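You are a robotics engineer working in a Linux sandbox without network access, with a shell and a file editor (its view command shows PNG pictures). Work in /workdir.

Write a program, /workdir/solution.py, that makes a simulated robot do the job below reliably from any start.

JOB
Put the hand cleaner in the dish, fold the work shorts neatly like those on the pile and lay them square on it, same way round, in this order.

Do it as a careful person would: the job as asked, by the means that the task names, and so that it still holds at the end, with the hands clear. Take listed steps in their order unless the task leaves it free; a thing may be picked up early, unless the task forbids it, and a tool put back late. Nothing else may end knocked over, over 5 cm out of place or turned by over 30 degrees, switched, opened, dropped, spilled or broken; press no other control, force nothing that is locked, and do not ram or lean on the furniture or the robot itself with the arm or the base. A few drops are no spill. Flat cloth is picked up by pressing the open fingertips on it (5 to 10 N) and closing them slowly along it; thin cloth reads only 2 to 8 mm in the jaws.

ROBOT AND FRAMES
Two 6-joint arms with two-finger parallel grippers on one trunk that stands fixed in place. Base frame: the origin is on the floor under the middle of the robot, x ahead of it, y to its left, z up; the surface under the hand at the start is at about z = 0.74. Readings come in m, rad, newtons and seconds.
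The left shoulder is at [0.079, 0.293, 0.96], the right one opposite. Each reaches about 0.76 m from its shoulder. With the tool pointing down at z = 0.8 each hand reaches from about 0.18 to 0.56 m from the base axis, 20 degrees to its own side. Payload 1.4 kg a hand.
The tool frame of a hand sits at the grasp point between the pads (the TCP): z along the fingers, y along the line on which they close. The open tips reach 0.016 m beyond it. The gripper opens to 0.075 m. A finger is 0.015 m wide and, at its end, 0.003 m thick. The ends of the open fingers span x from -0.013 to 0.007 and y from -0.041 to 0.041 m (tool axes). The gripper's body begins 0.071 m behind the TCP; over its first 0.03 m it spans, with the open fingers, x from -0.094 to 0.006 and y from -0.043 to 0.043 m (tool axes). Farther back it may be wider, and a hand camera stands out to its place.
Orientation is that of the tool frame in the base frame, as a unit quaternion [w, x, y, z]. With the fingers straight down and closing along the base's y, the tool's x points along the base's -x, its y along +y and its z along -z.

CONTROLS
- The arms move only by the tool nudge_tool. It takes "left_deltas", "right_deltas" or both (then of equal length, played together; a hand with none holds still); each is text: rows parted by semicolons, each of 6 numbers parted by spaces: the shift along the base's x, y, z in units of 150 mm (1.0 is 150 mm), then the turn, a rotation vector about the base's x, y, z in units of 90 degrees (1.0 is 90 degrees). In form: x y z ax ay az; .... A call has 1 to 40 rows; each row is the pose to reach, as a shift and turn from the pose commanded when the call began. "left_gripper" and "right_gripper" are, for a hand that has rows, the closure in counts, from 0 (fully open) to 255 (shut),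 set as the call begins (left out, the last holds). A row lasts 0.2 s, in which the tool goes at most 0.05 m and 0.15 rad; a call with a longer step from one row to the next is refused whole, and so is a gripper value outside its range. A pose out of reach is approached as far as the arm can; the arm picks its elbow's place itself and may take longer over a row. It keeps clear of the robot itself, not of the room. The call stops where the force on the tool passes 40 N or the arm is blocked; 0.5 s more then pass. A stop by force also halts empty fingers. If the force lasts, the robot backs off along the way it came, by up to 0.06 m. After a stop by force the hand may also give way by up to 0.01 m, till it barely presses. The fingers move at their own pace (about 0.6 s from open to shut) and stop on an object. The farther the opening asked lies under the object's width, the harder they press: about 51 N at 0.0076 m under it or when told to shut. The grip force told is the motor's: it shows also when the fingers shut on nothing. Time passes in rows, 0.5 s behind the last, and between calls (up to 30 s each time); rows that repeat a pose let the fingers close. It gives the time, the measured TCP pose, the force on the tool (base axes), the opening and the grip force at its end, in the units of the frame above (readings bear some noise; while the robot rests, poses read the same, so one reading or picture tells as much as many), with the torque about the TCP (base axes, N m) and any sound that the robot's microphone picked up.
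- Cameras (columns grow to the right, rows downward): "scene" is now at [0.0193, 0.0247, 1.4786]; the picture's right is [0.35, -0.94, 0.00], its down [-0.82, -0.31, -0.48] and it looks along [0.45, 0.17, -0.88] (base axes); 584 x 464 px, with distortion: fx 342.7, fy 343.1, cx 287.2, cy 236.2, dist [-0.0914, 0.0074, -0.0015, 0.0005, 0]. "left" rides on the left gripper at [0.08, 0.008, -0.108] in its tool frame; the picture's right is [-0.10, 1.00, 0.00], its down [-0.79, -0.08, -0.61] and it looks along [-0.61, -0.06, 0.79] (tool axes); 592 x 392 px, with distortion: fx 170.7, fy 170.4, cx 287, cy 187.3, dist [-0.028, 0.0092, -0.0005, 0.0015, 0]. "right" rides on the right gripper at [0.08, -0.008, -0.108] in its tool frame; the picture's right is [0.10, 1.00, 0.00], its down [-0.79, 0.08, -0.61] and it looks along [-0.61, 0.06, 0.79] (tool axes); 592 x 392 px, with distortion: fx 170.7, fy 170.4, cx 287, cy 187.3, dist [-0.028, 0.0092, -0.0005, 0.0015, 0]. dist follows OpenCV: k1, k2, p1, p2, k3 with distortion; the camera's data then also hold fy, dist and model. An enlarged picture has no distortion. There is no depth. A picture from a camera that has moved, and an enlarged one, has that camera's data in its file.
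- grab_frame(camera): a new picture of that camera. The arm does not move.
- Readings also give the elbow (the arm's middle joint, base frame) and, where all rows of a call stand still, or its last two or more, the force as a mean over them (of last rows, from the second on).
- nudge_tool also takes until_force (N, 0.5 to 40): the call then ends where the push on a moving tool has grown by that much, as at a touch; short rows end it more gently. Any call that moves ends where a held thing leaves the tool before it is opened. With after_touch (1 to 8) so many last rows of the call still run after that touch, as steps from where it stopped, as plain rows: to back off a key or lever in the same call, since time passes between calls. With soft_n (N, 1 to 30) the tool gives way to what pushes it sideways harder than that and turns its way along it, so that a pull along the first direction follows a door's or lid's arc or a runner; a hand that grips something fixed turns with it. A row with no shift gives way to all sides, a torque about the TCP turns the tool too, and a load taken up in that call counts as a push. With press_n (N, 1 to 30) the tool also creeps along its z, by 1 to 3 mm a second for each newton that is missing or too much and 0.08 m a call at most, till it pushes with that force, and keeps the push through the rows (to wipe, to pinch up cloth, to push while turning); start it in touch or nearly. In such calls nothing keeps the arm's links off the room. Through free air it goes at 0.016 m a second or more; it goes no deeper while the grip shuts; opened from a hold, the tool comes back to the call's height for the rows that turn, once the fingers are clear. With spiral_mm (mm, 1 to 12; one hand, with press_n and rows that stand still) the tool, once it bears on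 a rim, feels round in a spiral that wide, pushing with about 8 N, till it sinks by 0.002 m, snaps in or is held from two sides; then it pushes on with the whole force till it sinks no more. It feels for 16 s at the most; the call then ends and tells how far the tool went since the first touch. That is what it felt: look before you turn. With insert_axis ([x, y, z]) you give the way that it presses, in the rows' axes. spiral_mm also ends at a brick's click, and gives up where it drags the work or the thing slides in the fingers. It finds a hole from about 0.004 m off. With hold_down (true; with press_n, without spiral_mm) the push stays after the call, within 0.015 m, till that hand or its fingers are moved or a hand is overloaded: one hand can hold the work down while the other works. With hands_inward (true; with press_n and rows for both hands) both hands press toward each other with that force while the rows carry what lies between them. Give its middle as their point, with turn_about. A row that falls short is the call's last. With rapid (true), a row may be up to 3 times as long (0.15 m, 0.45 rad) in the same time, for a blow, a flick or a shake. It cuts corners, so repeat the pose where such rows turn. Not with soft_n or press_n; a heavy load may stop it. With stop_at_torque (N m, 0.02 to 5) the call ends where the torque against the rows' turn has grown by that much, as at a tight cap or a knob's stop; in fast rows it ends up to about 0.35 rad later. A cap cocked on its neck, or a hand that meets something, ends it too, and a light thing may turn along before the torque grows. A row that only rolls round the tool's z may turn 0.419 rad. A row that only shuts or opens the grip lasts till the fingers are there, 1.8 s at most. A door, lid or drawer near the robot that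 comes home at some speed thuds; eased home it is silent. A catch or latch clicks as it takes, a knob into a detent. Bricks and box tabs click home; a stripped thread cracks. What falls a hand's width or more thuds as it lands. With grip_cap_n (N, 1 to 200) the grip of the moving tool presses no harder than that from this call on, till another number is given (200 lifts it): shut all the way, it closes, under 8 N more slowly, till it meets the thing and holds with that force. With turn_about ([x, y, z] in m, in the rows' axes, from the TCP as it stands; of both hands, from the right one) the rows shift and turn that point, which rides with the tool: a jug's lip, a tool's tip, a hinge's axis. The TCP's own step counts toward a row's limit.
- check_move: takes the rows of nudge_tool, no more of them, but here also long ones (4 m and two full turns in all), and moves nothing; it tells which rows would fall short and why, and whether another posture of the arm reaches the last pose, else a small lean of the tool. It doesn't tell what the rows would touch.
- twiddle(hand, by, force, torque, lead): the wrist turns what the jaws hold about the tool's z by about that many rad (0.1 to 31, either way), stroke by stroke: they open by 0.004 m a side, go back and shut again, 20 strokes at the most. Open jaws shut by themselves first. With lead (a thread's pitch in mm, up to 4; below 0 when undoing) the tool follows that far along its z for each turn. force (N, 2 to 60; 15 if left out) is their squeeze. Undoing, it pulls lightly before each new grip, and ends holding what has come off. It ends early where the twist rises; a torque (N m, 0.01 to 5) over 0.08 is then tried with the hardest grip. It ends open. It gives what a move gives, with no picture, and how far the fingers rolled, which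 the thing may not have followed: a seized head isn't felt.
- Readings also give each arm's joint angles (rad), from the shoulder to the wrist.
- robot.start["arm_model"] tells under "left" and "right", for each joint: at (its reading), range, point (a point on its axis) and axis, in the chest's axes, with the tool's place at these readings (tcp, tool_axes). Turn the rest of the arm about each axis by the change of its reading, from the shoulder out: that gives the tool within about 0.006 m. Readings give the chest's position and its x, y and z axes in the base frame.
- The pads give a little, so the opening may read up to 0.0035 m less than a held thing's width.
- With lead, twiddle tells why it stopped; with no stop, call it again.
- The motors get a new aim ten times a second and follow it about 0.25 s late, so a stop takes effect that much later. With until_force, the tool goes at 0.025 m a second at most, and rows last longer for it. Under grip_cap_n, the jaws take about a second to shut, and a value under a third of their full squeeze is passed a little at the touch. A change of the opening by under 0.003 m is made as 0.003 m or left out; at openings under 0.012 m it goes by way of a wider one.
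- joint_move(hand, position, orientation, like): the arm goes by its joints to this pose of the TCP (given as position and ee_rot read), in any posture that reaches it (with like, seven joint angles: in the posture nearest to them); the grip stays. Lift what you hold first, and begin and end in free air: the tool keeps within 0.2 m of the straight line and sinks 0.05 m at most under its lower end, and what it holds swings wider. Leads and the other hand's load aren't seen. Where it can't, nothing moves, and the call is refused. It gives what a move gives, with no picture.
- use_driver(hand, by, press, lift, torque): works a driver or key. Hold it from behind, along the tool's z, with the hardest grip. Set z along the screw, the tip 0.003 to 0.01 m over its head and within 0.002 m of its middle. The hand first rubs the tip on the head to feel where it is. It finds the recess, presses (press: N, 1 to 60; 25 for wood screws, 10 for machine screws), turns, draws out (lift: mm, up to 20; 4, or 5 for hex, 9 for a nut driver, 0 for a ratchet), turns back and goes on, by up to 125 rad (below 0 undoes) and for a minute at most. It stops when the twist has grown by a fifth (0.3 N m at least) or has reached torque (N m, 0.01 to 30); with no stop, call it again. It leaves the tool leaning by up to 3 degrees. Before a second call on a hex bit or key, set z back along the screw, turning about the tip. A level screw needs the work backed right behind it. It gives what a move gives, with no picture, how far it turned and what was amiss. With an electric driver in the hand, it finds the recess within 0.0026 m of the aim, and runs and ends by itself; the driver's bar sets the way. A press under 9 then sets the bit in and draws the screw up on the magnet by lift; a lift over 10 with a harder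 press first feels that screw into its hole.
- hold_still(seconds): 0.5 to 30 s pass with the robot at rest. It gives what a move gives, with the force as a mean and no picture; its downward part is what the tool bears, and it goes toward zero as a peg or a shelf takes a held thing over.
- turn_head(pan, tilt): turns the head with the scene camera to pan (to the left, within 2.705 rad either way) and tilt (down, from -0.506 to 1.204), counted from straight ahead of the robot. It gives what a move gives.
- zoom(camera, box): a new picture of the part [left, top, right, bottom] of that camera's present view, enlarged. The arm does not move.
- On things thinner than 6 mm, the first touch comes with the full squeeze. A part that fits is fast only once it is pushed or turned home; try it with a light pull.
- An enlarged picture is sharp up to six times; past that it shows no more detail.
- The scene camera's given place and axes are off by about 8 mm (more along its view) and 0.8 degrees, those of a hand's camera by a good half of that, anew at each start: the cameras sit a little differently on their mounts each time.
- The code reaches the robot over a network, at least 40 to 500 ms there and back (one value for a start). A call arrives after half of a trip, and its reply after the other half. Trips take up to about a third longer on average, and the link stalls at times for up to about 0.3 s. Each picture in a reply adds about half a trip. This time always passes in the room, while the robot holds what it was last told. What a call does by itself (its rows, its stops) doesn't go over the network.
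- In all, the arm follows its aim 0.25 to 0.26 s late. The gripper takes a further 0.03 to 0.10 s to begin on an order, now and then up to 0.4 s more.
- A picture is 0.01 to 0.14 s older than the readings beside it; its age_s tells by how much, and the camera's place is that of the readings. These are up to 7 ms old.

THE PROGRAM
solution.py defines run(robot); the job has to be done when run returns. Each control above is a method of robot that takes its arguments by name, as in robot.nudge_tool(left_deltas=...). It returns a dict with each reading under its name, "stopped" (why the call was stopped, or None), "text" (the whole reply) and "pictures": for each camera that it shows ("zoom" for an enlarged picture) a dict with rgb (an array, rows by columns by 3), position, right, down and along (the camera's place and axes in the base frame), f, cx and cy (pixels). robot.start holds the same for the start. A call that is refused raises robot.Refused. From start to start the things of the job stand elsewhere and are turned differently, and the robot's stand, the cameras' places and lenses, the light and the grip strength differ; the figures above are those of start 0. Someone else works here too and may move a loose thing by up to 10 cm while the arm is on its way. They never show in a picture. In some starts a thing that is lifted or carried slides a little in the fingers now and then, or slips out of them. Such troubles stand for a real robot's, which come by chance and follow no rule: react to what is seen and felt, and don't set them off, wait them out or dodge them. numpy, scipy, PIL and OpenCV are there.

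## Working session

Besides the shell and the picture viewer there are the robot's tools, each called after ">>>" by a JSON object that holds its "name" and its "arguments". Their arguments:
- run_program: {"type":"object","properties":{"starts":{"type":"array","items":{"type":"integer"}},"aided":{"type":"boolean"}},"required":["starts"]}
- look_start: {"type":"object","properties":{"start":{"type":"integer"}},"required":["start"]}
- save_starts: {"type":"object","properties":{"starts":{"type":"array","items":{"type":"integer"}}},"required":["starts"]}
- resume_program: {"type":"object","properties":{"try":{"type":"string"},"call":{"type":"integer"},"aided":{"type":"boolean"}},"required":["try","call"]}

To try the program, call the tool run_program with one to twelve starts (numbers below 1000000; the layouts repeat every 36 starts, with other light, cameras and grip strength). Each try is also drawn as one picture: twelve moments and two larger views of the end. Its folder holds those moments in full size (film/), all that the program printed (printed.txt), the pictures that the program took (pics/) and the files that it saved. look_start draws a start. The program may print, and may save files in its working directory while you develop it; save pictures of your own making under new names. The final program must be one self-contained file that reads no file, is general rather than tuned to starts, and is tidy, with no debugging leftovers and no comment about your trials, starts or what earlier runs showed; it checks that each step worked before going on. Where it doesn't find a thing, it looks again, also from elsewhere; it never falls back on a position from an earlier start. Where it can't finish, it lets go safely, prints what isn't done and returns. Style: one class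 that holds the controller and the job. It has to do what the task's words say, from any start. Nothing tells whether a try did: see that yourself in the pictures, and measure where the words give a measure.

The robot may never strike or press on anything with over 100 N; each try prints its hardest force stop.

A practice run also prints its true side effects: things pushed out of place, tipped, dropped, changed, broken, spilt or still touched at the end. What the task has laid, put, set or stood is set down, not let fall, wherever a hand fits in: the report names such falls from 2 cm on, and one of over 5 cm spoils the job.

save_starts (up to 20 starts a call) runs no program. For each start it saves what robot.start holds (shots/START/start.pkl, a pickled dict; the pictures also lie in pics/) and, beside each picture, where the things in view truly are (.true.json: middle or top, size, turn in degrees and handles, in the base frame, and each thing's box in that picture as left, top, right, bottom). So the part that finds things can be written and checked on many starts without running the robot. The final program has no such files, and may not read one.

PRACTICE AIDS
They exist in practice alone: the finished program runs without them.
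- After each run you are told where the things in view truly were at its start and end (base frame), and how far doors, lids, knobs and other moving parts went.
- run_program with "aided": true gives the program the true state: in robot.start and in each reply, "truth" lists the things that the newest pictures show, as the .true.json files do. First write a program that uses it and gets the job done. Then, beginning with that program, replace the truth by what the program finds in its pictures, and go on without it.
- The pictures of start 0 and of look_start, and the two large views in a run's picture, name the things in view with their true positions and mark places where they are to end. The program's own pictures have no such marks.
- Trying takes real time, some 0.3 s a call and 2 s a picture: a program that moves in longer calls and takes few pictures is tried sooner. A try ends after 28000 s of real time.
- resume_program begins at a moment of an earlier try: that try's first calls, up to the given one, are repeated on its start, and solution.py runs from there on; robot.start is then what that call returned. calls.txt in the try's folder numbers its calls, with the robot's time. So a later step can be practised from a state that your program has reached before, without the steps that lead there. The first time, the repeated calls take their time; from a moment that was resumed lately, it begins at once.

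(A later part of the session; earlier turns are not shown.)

```bash
cd /workdir; ls; ls src dev; wc -l src/*.py; cat src/1_core.py
```

```text
__pycache__
dev
pics
runs
shots
solution.py
src
start0
dev:
base.py
build.sh
c1.py
cal.pkl
count
e1.py
e2.py
e3.py
e4.py
e5.py
e6.py
e7.py
e8.py
e9.py
expbase.py
f1.py
k2.py
k3.py
k4.py
k5.py
kin.py
last.py
off.py
res.py
s.py
show.py
src_030
t1.py
t10.py
t11.py
t12.py
t13.py
t14.py
t15.py
t2.py
t3.py
t4.py
t5.py
t6.py
t7.py
t8.py
t9.py
v1.py
v2.py
v3.py
v4.py
v5.py
viz.py
z.py

src:
1_core.py
2_vision.py
3_cloth.py
4_jar.py
5_run.py
9_main.py
  246 src/1_core.py
  286 src/2_vision.py
  270 src/3_cloth.py
  102 src/4_jar.py
   31 src/5_run.py
    4 src/9_main.py
  939 total
"""Put the hand cleaner in the dish, then fold the work shorts and lay them on the pile."""
import re

import cv2
import numpy as np
from scipy import ndimage, optimize
from scipy.spatial.transform import Rotation

HANDS = ("left", "right")
UP = np.array([0.0, 0.0, 1.0])
RING = np.array([[np.cos(angle), np.sin(angle), 0] for angle in np.radians(np.arange(0, 360, 15))])
JOINTS = [0, 1, 3, 4, 5, 6]     # the entries of the joint readings that move
TIP = 0.016                     # from the TCP to the fingertips
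WIDE = 0.075                    # the widest opening

TABLE = 0.74
CLOTH_TOP = TABLE + 0.004
PILE_TOP = TABLE + 0.032
DISH_FLOOR, DISH_RIM = TABLE + 0.004, TABLE + 0.02
DISH_HALF = np.array([0.055, 0.05])
JAR_RADIUS, JAR_HEIGHT = 0.0265, 0.052
JAR_GRIP = 0.036                # the height above its foot at which the hand cleaner is held

# The left half of the flat shorts: (from the hem, from the centre line), crotch first.
HALF = np.array([[191, 0], [179, 12], [158, 18], [0, 35], [0, 317], [167, 303], [192, 287], [248, 281],
                 [300, 267], [348, 249], [398, 226], [445, 200], [485, 197], [481, 150], [481, 0]]) / 1000
OUTLINE = np.r_[HALF, HALF[-2:0:-1] * [1, -1]]
LENGTH = 0.481
FOLDED_LENGTH, FOLDED_WIDTH = 0.272, 0.317
HALVED_WAIST = 0.188            # the width of the waistband once the shorts are halved
FLIP_AT = 0.07                  # how far from the hem the left half is taken to be turned over
FOLD_AT = 0.205                 # how far from the hem the shorts are folded across
FOLD_ROLL = 0.012               # the width that the round of the lengthwise fold takes up
ONE_PLY, TWO_PLIES, FOUR_PLIES = 0.001, 0.0029, 0.0047      # the least openings of fingers that hold these

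# Top views of the table: the x of each row and the y of each column.
CELL = 0.002
GRID = np.dstack(np.meshgrid(np.arange(0.08, 0.96, CELL), np.arange(-0.70, 0.82, CELL), indexing="ij"))


class Job:
    """Controller and job. A pose is (fingertip place, tool axes); a frame is (x, y, yaw) on the table."""

    def __init__(self, robot):
        self.robot = robot
        self.state = robot.start
        self.arms = {hand: self.read_arm(robot.start, hand) for hand in HANDS}
        self.shift = {hand: np.zeros(3) for hand in HANDS}      # true fingertip place less the one read
        self.skew = {hand: np.eye(3) for hand in HANDS}         # true tool axes in those read
        self.mount = {hand: None for hand in HANDS}             # error of the hand camera's place, tool axes
        self.head_error = np.zeros(6)                           # turn and shift of the scene camera
        self.scene = None                                       # the last picture of the scene camera
        self.shorts = self.pile = self.dish = None              # two frames and a place
        self.shorts_mask = self.pile_mask = self.hidden = None  # top views
        self.landmarks = []
        self.crease = 0.0                                       # the v of the lengthwise fold in the shorts' frame
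        self.across = {}                                        # the hands' errors where they pinch the second fold
        self.grips = {}                                         # the (u, v) of the shorts that each hand holds
        for hand in HANDS:
            self.fit_mount(hand, self.prepare(robot.start["pictures"][hand]))

    # ---------------------------------------------------------------- geometry

    @staticmethod
    def turn(vector):
        return cv2.Rodrigues(np.array(vector, float))[0]

    @staticmethod
    def between(first, second):
        """The rotation vector that takes the first axes to the second."""
        return Rotation.from_matrix(second @ first.T).as_rotvec()

    @staticmethod
    def attitude(heading, pitch=0.0, lean=0.0):
        """Tool axes from degrees: fingers down, closing across the heading, then pitched along it and leant left."""
        return Rotation.from_euler("ZXY", [heading, lean, -pitch], degrees=True).as_matrix() @ np.diag([-1.0, 1, -1])

    @staticmethod
    def along(heading):
        return np.array([np.cos(np.radians(heading)), np.sin(np.radians(heading)), 0.0])

    def spot(self, frame, u, v, z):
        """The place that lies u along and v to the left in a frame."""
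        return np.array([frame[0], frame[1], z]) + u * self.along(frame[2]) + v * self.along(frame[2] + 90)

    def local(self, frame, points):
        """The (u, v) of places in a frame."""
        axes = np.array([self.along(frame[2])[:2], self.along(frame[2] + 90)[:2]])
        return (points[..., :2] - frame[:2]) @ axes.T

    def shifted(self, frame, u, v=0.0, turn=0.0):
        return np.r_[self.spot(frame, u, v, 0)[:2], frame[2] + turn]

    def bearing(self, hand, place):
        """Direction in degrees and distance of a place from an arm's base."""
        x, y = place[:2] - self.arms[hand]["point"][0, :2]
        return np.degrees(np.arctan2(y, x)), np.hypot(x, y)

    # -------------------------------------------------------------- kinematics

    @staticmethod
    def read_arm(start, hand):
        model, chest = start["arm_model"][hand], np.array(start["chest position"])
        arm = {key: np.array(model[key])[JOINTS] for key in ("at", "range", "point", "axis")}
        arm["point"] += chest
        arm["axis"] /= np.linalg.norm(arm["axis"], axis=1)[:, None]
        arm["range"] += [0.09, -0.09]
        arm["range"][2] = 0.7, 2.75     # the elbow stays short of stretched and of folded
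        arm["axes"] = Rotation.from_matrix(np.array(model["tool_axes"]).T).as_matrix()
        arm["tip"] = np.array(model["tcp"]) + chest + TIP * arm["axes"][:, 2]
        return arm

    def forward(self, hand, joints):
        """Fingertip place, tool axes and Jacobian at these joint angles."""
        arm = self.arms[hand]
        turn, shift, points, axes = np.eye(3), np.zeros(3), [], []
        for point, axis, change in zip(arm["point"], arm["axis"], joints - arm["at"]):
            points.append(turn @ point + shift)
            axes.append(turn @ axis)
            step = self.turn(axis * change)
            shift = shift + turn @ (point - step @ point)
            turn = turn @ step
        tip = turn @ arm["tip"] + shift
        return tip, turn @ arm["axes"], np.c_[np.cross(axes, tip - points), axes].T

    def nearest(self, hand, pose, joints):
        """The pose in reach that keeps the fingertips' place and gives up little of the attitude, its lean last."""
        low, high = self.arms[hand]["range"].T
        lean = np.r_[0, 0, 0, np.cross(pose[1][:, 1], UP)]
        weight = np.diag([50.0, 50, 50, 1, 1, 1]) + 6 * np.outer(lean, lean)
        joints = np.clip(joints, low, high)
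        for _ in range(60):
            tip, axes, jacobian = self.forward(hand, joints)
            error = weight @ np.r_[pose[0] - tip, self.between(axes, pose[1])]
            jacobian, free = weight @ jacobian, np.ones(6, bool)
            while True:
                used = jacobian * free
                step = np.linalg.solve(used.T @ used + 0.02 * np.eye(6), used.T @ error)
                barred = (joints <= low) & (step < 0) | (joints >= high) & (step > 0)
                if not barred.any():
                    break
                free &= ~barred
            if np.abs(step).max() < 3e-4:
                break
            joints = np.clip(joints + step * min(1.0, 0.15 / np.abs(step).max()), low, high)
        return (tip, axes), joints

    # ------------------------------------------------------------------ motion

    def read_pose(self, hand):
        w, x, y, z = self.state[hand + "_ee_rot"]
        axes = Rotation.from_quat([x, y, z, w]).as_matrix()
        return np.array(self.state[hand + "_position"]) + TIP * axes[:, 2], axes

    def pose(self, hand):
        """Where the hand is believed to be: its readings with what its camera last showed of their error."""
        tip, axes = self.read_pose(hand)
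        return tip + self.shift[hand], axes @ self.skew[hand]

    def opening(self, hand):
        return self.state[hand + "_opening"]

    def subdivide(self, paths, step, angle):
        """Paths of equal length, from their second pose on, in steps no longer than these."""
        rows = {hand: [] for hand in paths}
        for legs in zip(*(zip(path, path[1:]) for path in paths.values())):
            turns = [self.between(a[1], b[1]) for a, b in legs]
            lengths = [np.linalg.norm(b[0] - a[0]) / step for a, b in legs]
            count = int(max(lengths + [np.linalg.norm(turn) / angle for turn in turns])) + 1
            for hand, (a, b), turn in zip(paths, legs, turns):
                rows[hand] += [(a[0] + t * (b[0] - a[0]), self.turn(t * turn) @ a[1])
                               for t in np.arange(1, count + 1) / count]
        return rows

    def feasible(self, hand, path):
        joints = np.array(self.state[hand + "_joint angles"])[JOINTS]
        poses = []
        for pose in path:
            pose, joints = self.nearest(hand, pose, joints)
            poses.append(pose)
        return poses

    def send(self, rows, opening=None, **options):
        """One call. Rows count from the pose that is read, so the arm's present sag is carried along."""
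        for hand, poses in rows.items():
            start, start_axes = self.read_pose(hand)
            deltas = [np.r_[(tip - start - TIP * (axes - start_axes)[:, 2]) / 0.15,
                            self.between(start_axes, axes) / (np.pi / 2)] for tip, axes in poses]
            options[hand + "_deltas"] = "; ".join(" ".join("%.5f" % v for v in row) for row in deltas)
            if opening is not None:
                options[hand + "_gripper"] = int(255 * (1 - opening / WIDE))
        self.state = self.robot.nudge_tool(**options)

    def move(self, goals, speed=0.22, opening=None):
        """Take the hands together through their poses (one, or a list), at m/s. True if they came through."""
        paths = {}
        for hand, goal in goals.items():
            poses = goal if isinstance(goal, list) else [goal]
            paths[hand] = [self.read_pose(hand)] + [(tip - self.shift[hand], axes @ self.skew[hand].T)
                                                    for tip, axes in poses]
        step = 0.2 * speed
        paths = {hand: self.feasible(hand, path) for hand, path in self.subdivide(paths, step, 0.14).items()}
        for _ in range(6):
            rows = self.subdivide({hand: [self.read_pose(hand)] + path for hand, path in paths.items()}, 0.047, 0.147)
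            self.send({hand: poses[:40] for hand, poses in rows.items()}, opening)
            if self.state["stopped"]:
                return False
            short = re.search(r"out of reach.*?row (\d+)", self.state["text"])
            paths = {hand: poses[int(short.group(1)) if short else 40:] for hand, poses in rows.items()}
            if not all(paths.values()):
                return not short
        return False

    def miss(self, hand, goal):
        """How far the hand is from the nearest pose in reach; a turn counts as the way of a point 0.12 m off."""
        goal = self.feasible(hand, [(goal[0] - self.shift[hand], goal[1] @ self.skew[hand].T)])[0]
        tip, axes = self.read_pose(hand)
        return max(np.linalg.norm(goal[0] - tip), 0.12 * np.linalg.norm(self.between(axes, goal[1])))

    def settle(self, goals, within=0.003):
        """Work off what friction and sag leave between the hands and their poses."""
        for _ in range(4):
            goals = {hand: goal for hand, goal in goals.items() if self.miss(hand, goal) > within}
            if not goals or not self.move(goals, 0.1):
                break

    def stay(self, hands, rows, opening=None, **options):
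        self.send({hand: [self.read_pose(hand)] * rows for hand in hands}, opening, **options)

    def rise(self, hands, height, speed=0.15, opening=None):
        return self.move({hand: (self.pose(hand)[0] + height * UP, self.pose(hand)[1]) for hand in hands},
                         speed, opening)

    def park(self, hands=HANDS):
        """Lift the hands out of the scene camera's way."""
        goals = {}
        for hand in hands:
            side = 1 if hand == "left" else -1
            tip, axes = self.pose(hand)
            if tip[2] < 1.12 or side * tip[1] < 0.3:
                first = np.array([np.clip(tip[0], 0.33, 0.55), tip[1], max(tip[2], 0.88)])
                goals[hand] = [(first, axes), (np.array([0.38, 0.31 * side, 1.02]), self.attitude(0, 30)),
                               (np.array([0.40, 0.35 * side, 1.2]), self.attitude(8 * side, 70))]
        if goals:
            self.move(goals)
```

```bash
cd /workdir; cat src/2_vision.py
```

```text
    # ------------------------------------------------------------------ vision

    def prepare(self, picture):
        """A picture with its blueness (tint, 0 on what is grey) and brightness."""
        view = {key: np.array(value) if isinstance(value, list) else value for key, value in picture.items()}
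        smooth = cv2.GaussianBlur(view["rgb"].astype(np.float32), (0, 0), 0.6)
        tint, light = np.log((smooth[..., 2] + 10) / (smooth[..., 0] + 10)), smooth.mean(2)
        grey = tint[(light > min(100, np.percentile(light, 70))) & (tint < 0.06)]
        view.update(tint=tint - (np.median(grey) if grey.size else 0), light=light)
        return view

    @staticmethod
    def moved(view, turn, shift, about):
        axes = {key: turn @ view[key] for key in ("right", "down", "along")}
        return dict(view, position=about + shift + turn @ (view["position"] - about), **axes)

    @staticmethod
    def lens(view):
        return np.array([[view["f"], 0, view["cx"]], [0, view["fy"], view["cy"]], [0, 0, 1]]), view["dist"]

    @staticmethod
    def project(view, points):
        offset = points - view["position"]
        depth = np.maximum(offset @ view["along"], 1e-3)
        x, y = (np.clip(offset @ view[axis] / depth, -2.4, 2.4) for axis in ("right", "down"))
        k1, k2, p1, p2, k3 = view["dist"]
        r = x * x + y * y
        gain = 1 + r * (k1 + r * (k2 + r * k3))
        return np.stack([view["cx"] + view["f"] * (x * gain + 2 * p1 * x * y + p2 * (r + 2 * x * x)),
                         view["cy"] + view["fy"] * (y * gain + 2 * p2 * x * y + p1 * (r + 2 * y * y))], -1)

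    def rays(self, view, pixels):
        flat = cv2.undistortPoints(np.array(pixels, float).reshape(-1, 1, 2), *self.lens(view))[:, 0]
        return flat[:, :1] * view["right"] + flat[:, 1:] * view["down"] + view["along"]

    @staticmethod
    def land(origin, rays, z):
        return origin + rays * (z - origin[2]) / np.minimum(rays[:, 2:], -1e-3)

    def top_view(self, view, image, z):
        pixels = self.project(view, np.dstack([GRID, np.full(GRID.shape[:2], z)])).astype(np.float32)
        return cv2.remap(image.astype(np.float32), pixels[..., 0], pixels[..., 1], cv2.INTER_LINEAR)

    @staticmethod
    def lookup(field, points):
        cells = np.moveaxis((points[..., :2] - GRID[0, 0]) / CELL, -1, 0)
        return ndimage.map_coordinates(field, cells, order=1, mode="nearest")

    @staticmethod
    def distances(mask):
        """The distance from a mask's rim, negative within it."""
        outside, inside = ndimage.distance_transform_edt(~mask), ndimage.distance_transform_edt(mask)
        return CELL * np.where(mask, 0.5 - inside, outside - 0.5)

    @staticmethod
    def off_polygon(polygon, points):
        """The distance from a clockwise polygon, negative within it."""
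        sides, offsets = np.roll(polygon, -1, 0) - polygon, points[:, None] - polygon
        share = np.clip((offsets * sides).sum(-1) / (sides * sides).sum(-1), 0, 1)
        gaps = np.linalg.norm(offsets - share[..., None] * sides, axis=-1)
        side, each = gaps.argmin(1), np.arange(len(points))
        cross = sides[side, 0] * offsets[each, side, 1] - sides[side, 1] * offsets[each, side, 0]
        return gaps[each, side] * np.sign(cross)

    @staticmethod
    def blobs(mask, least):
        """The connected parts of a mask, largest first."""
        labels, _ = ndimage.label(mask)
        sizes = np.bincount(labels.ravel())
        return [labels == k for k in np.argsort(-sizes) if k and sizes[k] >= least]

    @staticmethod
    def blue(view):
        return ndimage.binary_opening((view["tint"] > 0.18) & (view["light"] > 30), iterations=2)

    def cloth_edges(self, view):
        """Rays to where blue cloth ends against the bright table."""
        level = view["tint"] - 0.17
        bright = ndimage.maximum_filter(np.where(level < -0.08, view["light"], 0), 5)
        wanted = ndimage.binary_dilation(self.blue(view), iterations=2) & (bright > 0.55 * np.percentile(bright, 95))
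        pixels = []
        for down, right in ((0, 1), (1, 0)):
            here, there = level[:-1, :-1], np.roll(level, (-down, -right), (0, 1))[:-1, :-1]
            row, column = np.nonzero((here * there < 0) & wanted[:-1, :-1])
            share = here[row, column] / (here - there)[row, column]
            pixels.append(np.c_[column + share * right, row + share * down])
        pixels = np.concatenate(pixels)
        return self.rays(view, pixels) if len(pixels) else np.zeros((0, 3))

    def look(self):
        """A new, corrected picture of the scene camera."""
        view = self.prepare(self.robot.grab_frame(camera="scene")["pictures"]["scene"])
        self.scene = self.moved(view, self.turn(self.head_error[:3]), self.head_error[3:], view["position"])
        return self.scene

    def find_flat_shorts(self):
        """Fit the shorts' outline; its known shape also shows the error of the scene camera's tilt and height."""
        view = self.scene
        parts = self.blobs(self.top_view(view, self.blue(view), CLOTH_TOP) > 0.5, 0.15 / CELL ** 2)
        if not parts:
            return False
        rays = self.cloth_edges(view)
        rays = rays[self.lookup(self.distances(parts[0]), self.land(view["position"], rays, CLOTH_TOP)) < 0.01][::3]

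        def misses(x):
            points = self.land(view["position"] + x[3:6], rays @ self.turn(x[:3]).T, CLOTH_TOP)
            return self.off_polygon(OUTLINE, self.local(x[6:9], points)) - x[9]

        centre = GRID[parts[0]].mean(0)
        x = min((np.r_[np.zeros(6), centre - 0.22 * self.along(yaw)[:2], yaw, 0] for yaw in range(-180, 180, 10)),
                key=lambda guess: np.minimum(np.abs(misses(guess)), 0.05).sum())
        for noise in (0.02, 0.002):
            x = optimize.least_squares(
                lambda x: np.r_[np.arcsinh(misses(x) / noise), x[:3] / 0.014, x[3:6] / 0.009, x[9] / 0.0005],
                x, x_scale=[0.01] * 8 + [1, 0.001]).x
        if np.percentile(np.abs(misses(x)), 70) > 0.003:
            return False
        self.shorts = x[6:9]
        self.head_error += x[:6]
        self.scene = self.moved(view, self.turn(x[:3]), x[3:6], view["position"])
        return True

    def find_pile(self):
        """The frame of the pile's top garment: its near left corner, and the way to its waistband."""
        cloth = self.blue(self.scene) | ndimage.binary_dilation(self.orange(self.scene))
        low, high = (self.top_view(self.scene, cloth, z) > 0.5 for z in (CLOTH_TOP, PILE_TOP))
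        flat = self.local(self.shorts, GRID)
        flat = (flat[..., 0] > -0.02) & (np.abs(flat[..., 1]) < self.half_width(flat[..., 0]) + 0.008)
        parts = [part for part in self.blobs(low & high & ~flat, 0.04 / CELL ** 2) if part.sum() < 0.11 / CELL ** 2]
        if not parts:
            return False
        footprint = ndimage.binary_fill_holes(parts[0])
        columns = np.nonzero(footprint.any(0))[0]
        columns = columns[int(0.5 * len(columns)):int(0.9 * len(columns))]
        far = GRID[len(GRID) - 1 - footprint[::-1, columns].argmax(0), columns]
        yaw = -np.degrees(np.arctan(np.polyfit(far[:, 1], far[:, 0], 1)[0]))
        frame = np.r_[far.mean(0), yaw]
        u, v = self.local(frame, GRID[footprint]).T
        self.pile = np.r_[self.spot(frame, -FOLDED_LENGTH + 0.004, v[np.abs(u + 0.1) < 0.05].max(), 0)[:2], yaw]
        self.pile_mask = footprint
        return True

    @staticmethod
    def half_width(u):
        return np.interp(u, HALF[4:-2, 0], HALF[4:-2, 1])

    def line_image(self, view):
        """The sharp edges of grey things, each as the cosine and sine of twice its direction; shadows drop out."""
        down, right = np.gradient(view["light"] / np.percentile(view["light"], 90))
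        steep = np.hypot(down, right)
        sharp = np.clip((steep - ndimage.grey_opening(steep, 5)) / 0.02, 0, 1)
        sharp[ndimage.binary_dilation(self.blue(view) | self.orange(view), iterations=3)] = 0
        twice = 2 * np.arctan2(right, -down)
        return np.dstack([sharp * np.cos(twice), sharp * np.sin(twice)]).astype(np.float32)

    def find_dish(self, view, near, radius, doubt):
        """The middle of the dish's floor: where its model, tried all about a place, lies best on the edges seen.

        The camera's height may be off by doubt, and its tilt by five times as many radians.
        """
        outward = np.array([[1, 0], [0, 1], [-1, 0], [0, -1]])
        square = outward[:, None] + np.linspace(-0.8, 0.8, 7)[:, None] * outward[:, None, ::-1]
        model = np.array([np.dstack([square * (DISH_HALF - inset), np.full((4, 7), z - DISH_FLOOR)])
                          for inset, z in ((0.001, DISH_RIM), (0.001, TABLE), (0.007, DISH_FLOOR + 0.002))])

        def scores(x, lines):
            axes = (Rotation.from_rotvec(x[:, 3:] * [1, 1, 0]) * Rotation.from_rotvec(x[:, 3:] * [0, 0, 1])).as_matrix()
            pixels = self.project(view, x[:, None, :3] + model.reshape(-1, 3) @ axes.transpose(0, 2, 1))
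            seen = cv2.remap(lines, pixels.astype(np.float32), None, cv2.INTER_LINEAR).reshape(-1, 3, 4, 7, 2).mean(3)
            way = (pixels[:, 6::7] - pixels[:, ::7]).reshape(-1, 3, 4, 2)
            twice = 2 * np.arctan2(way[..., 1], way[..., 0])
            rim, foot, floor = np.moveaxis(seen[..., 0] * np.cos(twice) + seen[..., 1] * np.sin(twice), 1, 0)
            facing = ((view["position"] - x[:, :3])[:, None] @ axes[..., :2] @ outward.T)[:, 0] > 0.05
            sides = np.sqrt(np.maximum(rim + np.where(facing, foot, floor), 0) / 2 + 0.01)
            edge_on = np.maximum(np.cos(twice[:, 0] - np.roll(twice[:, 0], 1, 1)).mean(1) - 0.4, 0)
            unlikely = (((x[:, 2:5] - [DISH_FLOOR, 0, 0]) / doubt / [1, 5, 5]) ** 2).sum(1)
            return sides.mean(1) - edge_on - 0.01 * unlikely

        random, lines = np.random.default_rng(0), self.line_image(view)
        x = np.r_[near[:2], DISH_FLOOR, 0, 0, 0] + random.uniform(-1, 1, (30000, 6)) * [
            radius, radius, doubt, 5 * doubt, 5 * doubt, np.pi]
        pixel = np.linalg.norm(near - view["position"]) / view["f"]
        for step in np.geomspace(0.007, 0.0007, 14):
            x = x[np.argsort(-scores(x, cv2.GaussianBlur(lines, (0, 0), 0.5 + 0.6 * step / pixel)))[:200]]
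            noise = step * np.array([1, 1, 50 * doubt, 400 * doubt, 400 * doubt, 20])
            x = np.r_[x, np.repeat(x, 12, 0) + noise * random.normal(size=(2400, 6))]
        return x[0] if scores(x[:1], lines)[0] > 0.63 else None

    @staticmethod
    def orange(view):
        return ndimage.binary_opening(view["tint"] < np.where(view["rgb"][..., 0] > 235, -0.25, -0.55))

    def find_jar(self, view, z, slack):
        """The foot of the hand cleaner, from its orange outline; its height is z, give or take slack."""
        parts = [part for part in self.blobs(self.orange(view), 60)[:4] if np.percentile(view["tint"][part], 25) < -1]
        if not parts:
            return None
        pixels = np.argwhere(parts[0])[:, ::-1]
        model = np.r_[JAR_RADIUS * RING, (JAR_RADIUS + 0.001) * RING + JAR_HEIGHT * UP]
        ray = self.rays(view, pixels.mean(0))[0]
        guess = view["position"] + ray * view["f"] * 0.055 / np.sqrt(len(pixels)) - JAR_HEIGHT / 2 * UP
        extents = (pixels @ RING[:, :2].T).max(0) + 0.3
        return optimize.least_squares(
            lambda foot: np.r_[np.arcsinh((self.project(view, foot + model) @ RING[:, :2].T).max(0) - extents),
                               3 * (foot[2] - z) / slack], guess, x_scale=0.01).x

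    def fit_mount(self, hand, view):
        """Learn the error of a hand camera's place from where it shows the open fingertips."""
        tip, axes = self.read_pose(hand)
        ends = np.array([tip + axes @ [0.007, side * (self.opening(hand) / 2 + 0.0025), 0] for side in (-1, 1)])
        dark = (np.abs(view["tint"] + 0.1) < 0.3) & (view["light"] < 0.55 * np.percentile(view["light"], 92))
        seen = []
        for u, v in self.project(view, ends).round().astype(int):
            window = ndimage.binary_opening(dark[v - 20:v + 31, u - 20:u + 21], np.ones((2, 2)))
            fingers = [part for part in self.blobs(window, 30) if part[-1].any() and not part[0].any()]
            if not fingers:
                return
            row, column = np.nonzero(fingers[0])
            seen.append([column[row <= row.min() + 2].mean() + u - 20, row.min() + v - 20.5])
        fit = optimize.least_squares(lambda x: np.r_[(self.project(view, ends - axes @ x) - seen).ravel(), x / 0.005],
                                     np.zeros(3), x_scale=0.01)
        if fit.cost < 8:
            self.mount[hand] = fit.x

    def peer(self, hand):
        """A new picture of a hand's camera, placed where that hand is believed to be."""
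        view = self.prepare(self.robot.grab_frame(camera=hand)["pictures"][hand])
        if self.mount[hand] is None and self.opening(hand) > 0.07:
            self.fit_mount(hand, view)
        tip, axes = self.read_pose(hand)
        if self.mount[hand] is not None:
            view["position"] = view["position"] + axes @ self.mount[hand]
        return self.moved(view, axes @ self.skew[hand] @ axes.T, self.shift[hand], tip)

    def map_cloth(self, thickness):
        """Note the outlines of the pile and of the shorts, as thick as given, for the hands to find their way by."""
        blue = self.blue(self.scene)
        levels = (CLOTH_TOP, CLOTH_TOP + thickness)
        shorts = np.all([self.top_view(self.scene, blue, z) > 0.5 for z in levels], 0)
        shorts &= ~ndimage.binary_dilation(self.pile_mask, iterations=8)
        self.shorts_mask = (self.blobs(shorts, 1) or [shorts])[0]
        self.landmarks = [(self.distances(self.shorts_mask), levels),
                          (self.distances(self.pile_mask), (CLOTH_TOP, PILE_TOP - 0.004))]
        light = self.top_view(self.scene, np.where(blue, 255, self.scene["light"]), CLOTH_TOP)
        self.hidden = ndimage.binary_dilation((light < 0.5 * np.percentile(light[light < 250], 90))
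                                              & (GRID[..., 0] < 0.24), iterations=8).astype(float)

    def locate(self, hand):
        """Find where a hand truly is, by laying the cloth's edges in its picture on those of the scene camera."""
        view = self.peer(hand)
        tip, axes = self.pose(hand)
        lever, rays = view["position"] - tip, self.cloth_edges(view)
        points = self.land(view["position"], rays, CLOTH_TOP)
        ranges = np.linalg.norm(points - view["position"], axis=1)
        keep = np.nonzero((ranges < 0.55) & (self.lookup(self.hidden, points) < 0.5))[0]
        if len(keep) < 60:
            return False
        keep = keep[::1 + len(keep) // 300]
        rays, noise = rays[keep], 0.001 + 0.005 * ranges[keep] ** 2 / (view["position"][2] - TABLE)

        def misses(x):
            turn = self.turn(x[:3])
            origin, turned = tip + x[3:] + turn @ lever, rays @ turn.T
            return np.min([self.lookup(field, self.land(origin, turned, z))
                           for field, levels in self.landmarks for z in levels], 0) / noise

        def cost(x, blur):
            lost = misses(x) / blur
            return np.r_[0.3 * np.sign(lost) * np.sqrt(np.log1p(lost ** 2)), x[:3] / 0.06, x[3:5] / 0.015,
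                         (x[5] + self.shift[hand][2]) / 0.004]

        fits = []
        for roll, pitch in ((0, 0), (0.07, 0), (-0.07, 0), (0, 0.07), (0, -0.07)):
            x = np.r_[roll, pitch, np.zeros(4)]
            for blur in (8, 3, 1):
                x = optimize.least_squares(cost, x, args=(blur,), x_scale=[0.05] * 3 + [0.01] * 3, max_nfev=25).x
            fits.append((np.mean(np.abs(misses(x)) < 2), x))
            if fits[-1][0] > 0.92:
                break
        share, x = min(fits, key=lambda fit: np.sum(cost(fit[1], 1) ** 2))
        if share < 0.7:
            return False
        self.shift[hand] = self.shift[hand] + x[3:]
        self.skew[hand] = self.read_pose(hand)[1].T @ self.turn(x[:3]) @ axes
        return True
```

```bash
cd /workdir; cat src/3_cloth.py
```

```text
    def survey(self):
        """Find the flat shorts and the pile, turning the head further where they don't show whole."""
        self.park()
        for pan, tilt in ((0.08, 1.1), (0.28, 1.1), (-0.12, 1.1), (0.1, 0.9)):
            self.state = self.robot.turn_head(pan=pan, tilt=tilt)
            self.head_error = np.zeros(6)
            self.look()
            if self.find_flat_shorts() and self.find_pile():
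                self.map_cloth(0)
                return True
        return False

    def cloth_has_moved(self):
        """Whether the scene camera now shows cloth where its last picture showed none."""
        before = ndimage.binary_dilation(self.blue(self.scene), iterations=4)
        return (self.blue(self.look()) & ~before).sum() > 500

    def sides(self, frame, mask, u):
        """The v of a mask's left and right rim at each u of a frame, and nan where it has none."""
        v = np.arange(0.4, -0.45, -CELL)
        inside = self.lookup(mask.astype(float), np.array([self.spot(frame, each, v[:, None], 0) for each in u])) > 0.5
        rims = np.array([v[inside.argmax(1)], v[::-1][inside[:, ::-1].argmax(1)]])
        return np.where(inside.any(1), rims, np.nan)

    def find_waist_rims(self):
        """The v of the waistband's left and right end while the left half is being turned over, or None."""
        view = self.look()
        u, v = np.moveaxis(self.local(self.shorts, GRID), -1, 0)
        cloth = self.top_view(view, self.blue(view), CLOTH_TOP + 0.008) > 0.5
        parts = self.blobs(cloth & (u > 0.36) & (u < 0.55) & (np.abs(v + 0.08) < 0.2), 0.008 / CELL ** 2)
        if not parts:
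            return None
        left, right = self.sides(self.shorts, parts[0], np.percentile(u[parts[0]], 95) - [0.02, 0.03]).mean(1)
        return (left, right) if 0.17 < left - right < 0.27 else None

    def find_halved_shorts(self):
        """Fit the lower half of the shorts anew, which slides but hardly turns, and find the crease near v = 0."""
        self.look()
        self.find_pile()
        self.map_cloth(0.012)
        if self.shorts_mask.sum() < 0.08 / CELL ** 2:
            return False
        points = self.land(self.scene["position"], self.cloth_edges(self.scene), CLOTH_TOP)
        points = points[self.lookup(self.landmarks[0][0], points) < 0.008]
        middle = self.local(self.shorts, GRID[self.shorts_mask]).mean(0)
        frame = self.shifted(self.shorts, middle[0] - 0.227, middle[1] + 0.143)
        points = points[self.local(frame, points)[:, 1] < -0.14]
        for noise in (0.02, 0.002):
            frame = optimize.least_squares(
                lambda x: np.arcsinh(self.off_polygon(OUTLINE, self.local(x, points)) / noise), frame,
                x_scale=[0.01, 0.01, 1], loss="cauchy").x
        if abs(frame[2] - self.shorts[2]) < 5:
            frame = self.shifted(self.shifted(frame, FOLD_AT, -0.2, self.shorts[2] - frame[2]), -FOLD_AT, 0.2)
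        u = np.arange(0.23, 0.44, 0.02)
        crease = self.sides(frame, self.shorts_mask, u)[0] + FOLD_ROLL
        if not np.all(np.abs(crease) < 0.06):
            return False
        self.shorts, self.crease = frame, np.polyval(np.polyfit(u, crease, 1), FOLD_AT)
        return True

    def find_waistband(self):
        """The (u, v) of the left corner of the waistband where it shows beyond the pile, or None."""
        view = self.look()
        u, v = self.local(self.pile, GRID[self.top_view(view, self.blue(view), PILE_TOP + 0.023) > 0.5]).T
        beyond = (u > FOLDED_LENGTH - 0.014) & (u < 0.38) & (v > -0.26) & (v < 0.1)
        return np.percentile([u[beyond], v[beyond]], 99, axis=1) if beyond.sum() > 40 else None

    # ------------------------------------------------------------------- cloth

    @staticmethod
    def above(goals, height):
        return {hand: (tip + height * UP, axes) for hand, (tip, axes) in goals.items()}

    def approach(self, goals):
        """Bring the open hands from their parking places to above these poses."""
        paths = {}
        for hand, (tip, axes) in goals.items():
            side = 1 if hand == "left" else -1
            paths[hand] = [(tip + [0.03, 0.02 * side, 0.13], axes), (tip + 0.06 * UP, axes)]
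            if self.pose(hand)[0][2] > 1.1:
                paths[hand].insert(0, (np.array([0.38, 0.32 * side, 1.0]), self.attitude(0, 25)))
        self.move(paths, opening=WIDE)

    def gauge(self, goals):
        """The errors of the hands' readings at these poses, as their cameras show them over the flat shorts."""
        self.approach(goals)
        for hand in goals:
            self.locate(hand)
        self.rise(goals, 0.06)
        return {hand: (self.shift[hand], self.skew[hand]) for hand in goals}

    def recall(self, errors):
        for hand, (shift, skew) in errors.items():
            self.shift[hand], self.skew[hand] = shift, skew

    def pinch(self, goals, opening, force):
        """Press the open fingertips on the cloth, close them along it and lift it a little."""
        press = dict(press_n=force, insert_axis=[0, 0, -1])
        self.move(self.above(goals, 0.016), 0.12, opening)
        self.settle(self.above(goals, 0.014))
        self.grips.update({hand: self.local(self.shorts, self.pose(hand)[0]) for hand in goals})
        self.move(self.above(goals, -0.0012 * force), 0.04)
        self.stay(goals, 3, **press)
        self.stay(goals, 2, 0.0, grip_cap_n=200, **press)
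        if min(self.state[hand + "_grip_force"] for hand in goals) < 25:
            self.stay(goals, 2, 0.0, grip_cap_n=45)
        self.rise(goals, 0.03, 0.1)

    def holds(self, hands, least=ONE_PLY):
        return all(self.opening(hand) > least for hand in hands)

    def let_go(self, hands, aside=np.zeros(3)):
        """Open the fingers a little, draw them out of the cloth lengthwise and lift them away from the robot."""
        self.stay(hands, 2, 0.028)
        poses = {hand: self.pose(hand) for hand in hands}
        self.move({hand: [(tip - 0.045 * axes[:, 2] + aside + rise, axes) for rise in ([0, 0, 0], [0.04, 0, 0.04])]
                   for hand, (tip, axes) in poses.items()}, 0.12)

    def hem_pose(self, u, v, z, lean):
        place = self.spot(self.shorts, u, v, z)
        return place, self.attitude(self.shorts[2], np.interp(place[0], [0.2, 0.28], [-28, 0]), lean)

    def turn_over(self, start, end, errors):
        """Peel the left half over by its hem corner, low and in a bow towards the waist, so that this rolls along.

        The waist lags behind; drawing the corner back towards the robot brings it over as far as is wanted.
        """
        bow = [self.hem_pose(FLIP_AT + 0.1 * np.sin(angle), start * np.cos(angle),
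                             TABLE + 0.017 + 0.075 * np.sin(angle), min(30, 38 * angle))
               for angle in np.radians([30, 45, 60, 90, 120, 140])]
        self.move({"left": bow}, 0.15)
        self.recall(errors)
        u, lower_rim = FLIP_AT + 0.025, None
        for _ in range(4):
            goal = {"left": self.hem_pose(u, end, TABLE + 0.06, 30)}
            self.move(goal, 0.1)
            self.settle(goal, 0.005)
            rims = self.find_waist_rims()
            if rims is None:
                u = min(u, FLIP_AT - 0.005)
                break
            lower_rim = lower_rim or rims[1]
            lag = 2 * (rims[0] - lower_rim - HALVED_WAIST)
            if lag < 0.012 or not self.holds(["left"]):
                break
            u = max(u - min((lag - 0.006) / 1.15, 0.025), FLIP_AT - 0.04)
        self.move({"left": self.hem_pose(u, end, TABLE + 0.028, 30)}, 0.1)

    def halve_shorts(self):
        """Lay the left half of the shorts on the right one."""
        for opening in (0.048, 0.055, 0.055, 0.06):
            width = self.half_width(FLIP_AT)
            landing = self.gauge({"left": self.hem_pose(0.1, opening - width, CLOTH_TOP + 0.01, 30)})
            self.shift["right"] = self.shift["left"]
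            self.across = self.gauge(self.fold_grips())
            self.park(["right"])
            edge = np.fmin(width, self.sides(self.shorts, self.shorts_mask, [FLIP_AT])[0, 0] + 0.003)
            middle = edge - 0.01 - opening / 2
            grip = {"left": (self.spot(self.shorts, FLIP_AT, middle, CLOTH_TOP), self.attitude(self.shorts[2]))}
            self.approach(grip)
            if not self.cloth_has_moved():
                self.locate("left")
                self.pinch(grip, opening, 12)
                if self.holds(grip, TWO_PLIES):
                    self.turn_over(middle, opening - width, landing)
                self.let_go(grip, 0.03 * self.along(self.shorts[2] - 90) - 0.01 * UP)
            self.park()
            if self.find_halved_shorts():
                return True
            if not self.survey():
                break
        return False

    def fold_grips(self):
        """The poses in which the hands pinch the halved shorts where they are to be folded across."""
        left, right = max(self.crease, -0.005) - 0.04, max(0, 1.4 * self.crease - 0.006) - 0.258
        return {hand: (self.spot(self.shorts, FOLD_AT, v, CLOTH_TOP + 0.006), self.attitude(self.shorts[2] - 90, pitch))
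                for hand, v, pitch in (("left", left, 8), ("right", right, 0))}

    def take_fold(self):
        """Pinch all plies of the halved shorts with both hands."""
        self.recall(self.across)
        for _ in range(4):
            goals = self.fold_grips()
            self.approach(goals)
            if not self.cloth_has_moved():
                break
            self.park()
            if not self.find_halved_shorts():
                return False
        for force in (12, 15, 18):
            self.pinch(goals, WIDE, force)
            self.rise(goals, 0.03, 0.1)
            goals = {hand: (tip + 0.006 * self.along(self.shorts[2] + 90) * (hand == "right"), axes)
                     for hand, (tip, axes) in goals.items() if not self.holds([hand], FOUR_PLIES)}
            if not goals:
                return True
            self.move(self.above(goals, 0.016), 0.1)
        return False

    def span(self, frame, z, lean, pitches):
        """Poses in which the hands hold the fold along a frame's v axis: taut, but not pulling against each other."""
        way = self.pose("left")[0] - self.pose("right")[0]
        whole, present = self.grips["left"][1] - self.grips["right"][1] + 0.004, np.linalg.norm(way)
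        pull = min(-way @ self.state["left_ft_force"], way @ self.state["right_ft_force"]) / present
        half = np.clip(present + np.clip(0.001 * (4 - pull), -0.01, 0.004), whole - 0.03, whole) / 2
        middle = (self.grips["left"][1] + self.grips["right"][1]) / 2
        return {hand: (self.spot(frame, 0, middle + side * half, z), self.attitude(frame[2] - 90, pitch, lean))
                for hand, side, pitch in zip(HANDS, (1, -1), pitches)}

    def drape(self, target, pitch):
        """Lift the shorts till both ends hang from the fold, and lay them out on the pile from its far side."""
        start = self.shifted(self.shorts, np.mean([grip[0] for grip in self.grips.values()]))
        over = self.shifted(target, 0.18)
        far = np.clip(self.local(self.pile, self.dish)[0] - 0.1, 0.24, 0.28)
        way = [(start, 0.88, 10, 0), (start, 1.05, 45, 0), ((start + over) / 2, 1.05, 52, 0.5), (over, 1.05, 60, 1)]
        way += [(self.shifted(target, u), z, lean, 1) for u, z, lean in (
            (far, 1.05, 70), (far, 1.05, 70), (far - 0.005, 1.015, 70), (0.21, 0.95, 55), (0.14, 0.878, 35),
            (0.09, 0.825, 15))]
        for frame, z, lean, share in way:
            pitches = 8 + share * (pitch - 8), share * np.interp(z, [0.8, 0.95], [10, 0])
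            self.move(self.span(frame, z, lean, pitches), 0.15 if z > 1.04 else 0.1)
            if not self.holds(HANDS):
                return False
        return True

    def drag(self, frame, pitch):
        """Draw the fold to a frame just over the pile; near the robot the hands lean away from its body."""
        x = min(self.spot(frame, 0, self.grips[hand][1], 0)[0] for hand in HANDS)
        lean = np.interp(x, [0.195, 0.215, 0.24, 0.32], [-18, -5, 8, 35])
        for _ in range(4):
            goals = self.span(frame, PILE_TOP + 0.025, lean, (pitch, 10))
            if max(self.miss(hand, goal) for hand, goal in goals.items()) < 0.005 or not self.move(goals, 0.06):
                break

    def square_up(self, target, pitch):
        """Draw the shorts towards the robot, and straight, till the waistband lies on the pile's far edge."""
        frame = self.shifted(target, 0.058)
        self.drag(frame, pitch)
        for step in range(4):
            corner = self.find_waistband()
            near = self.local(self.pile, self.spot(frame, 0, self.crease - FOLD_ROLL, 0))
            pull = near[0] - 0.04 if corner is None else corner[0] - FOLDED_LENGTH + 0.002
            pull = min(pull, 0.025, near[0] - 0.008)
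            if pull < 0.005:
                break
            turn = aside = 0
            if step == 0 and pull > 0.015 and corner is not None and abs(corner[1] - near[1]) < 0.05:
                turn = np.clip(-0.5 * (corner[1] - near[1]) / 0.25, -pull / 0.3, pull / 0.3)
                aside = np.clip(-0.005 - (corner[1] + near[1]) / 2 - 0.125 * turn, -0.8 * pull, 0.8 * pull)
            frame = self.shifted(frame, -pull - 0.1 * turn, aside, np.degrees(turn))
            self.drag(frame, pitch)

    def stack_shorts(self):
        """Fold the halved shorts across and lay them on the pile."""
        if not self.take_fold():
            return False
        target = self.shifted(self.pile, 0, FOLD_ROLL - self.crease - 0.012)
        reach = self.bearing("left", self.spot(target, 0.05, self.grips["left"][1], 0))[1]
        pitch = np.interp(reach, [0.46, 0.6], [15, 36])
        if not self.drape(target, pitch):
            return False
        self.square_up(target, pitch)
        self.rise(HANDS, -0.008, 0.06)
        self.let_go(HANDS)
        self.move({"left": (np.array([0.38, 0.1, 0.95]), self.attitude(-50, 20)),
                   "right": (self.pose("right")[0] + [0.06, 0.03, 0.08], self.attitude(-45, 10))})
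        self.park()
        return True
```

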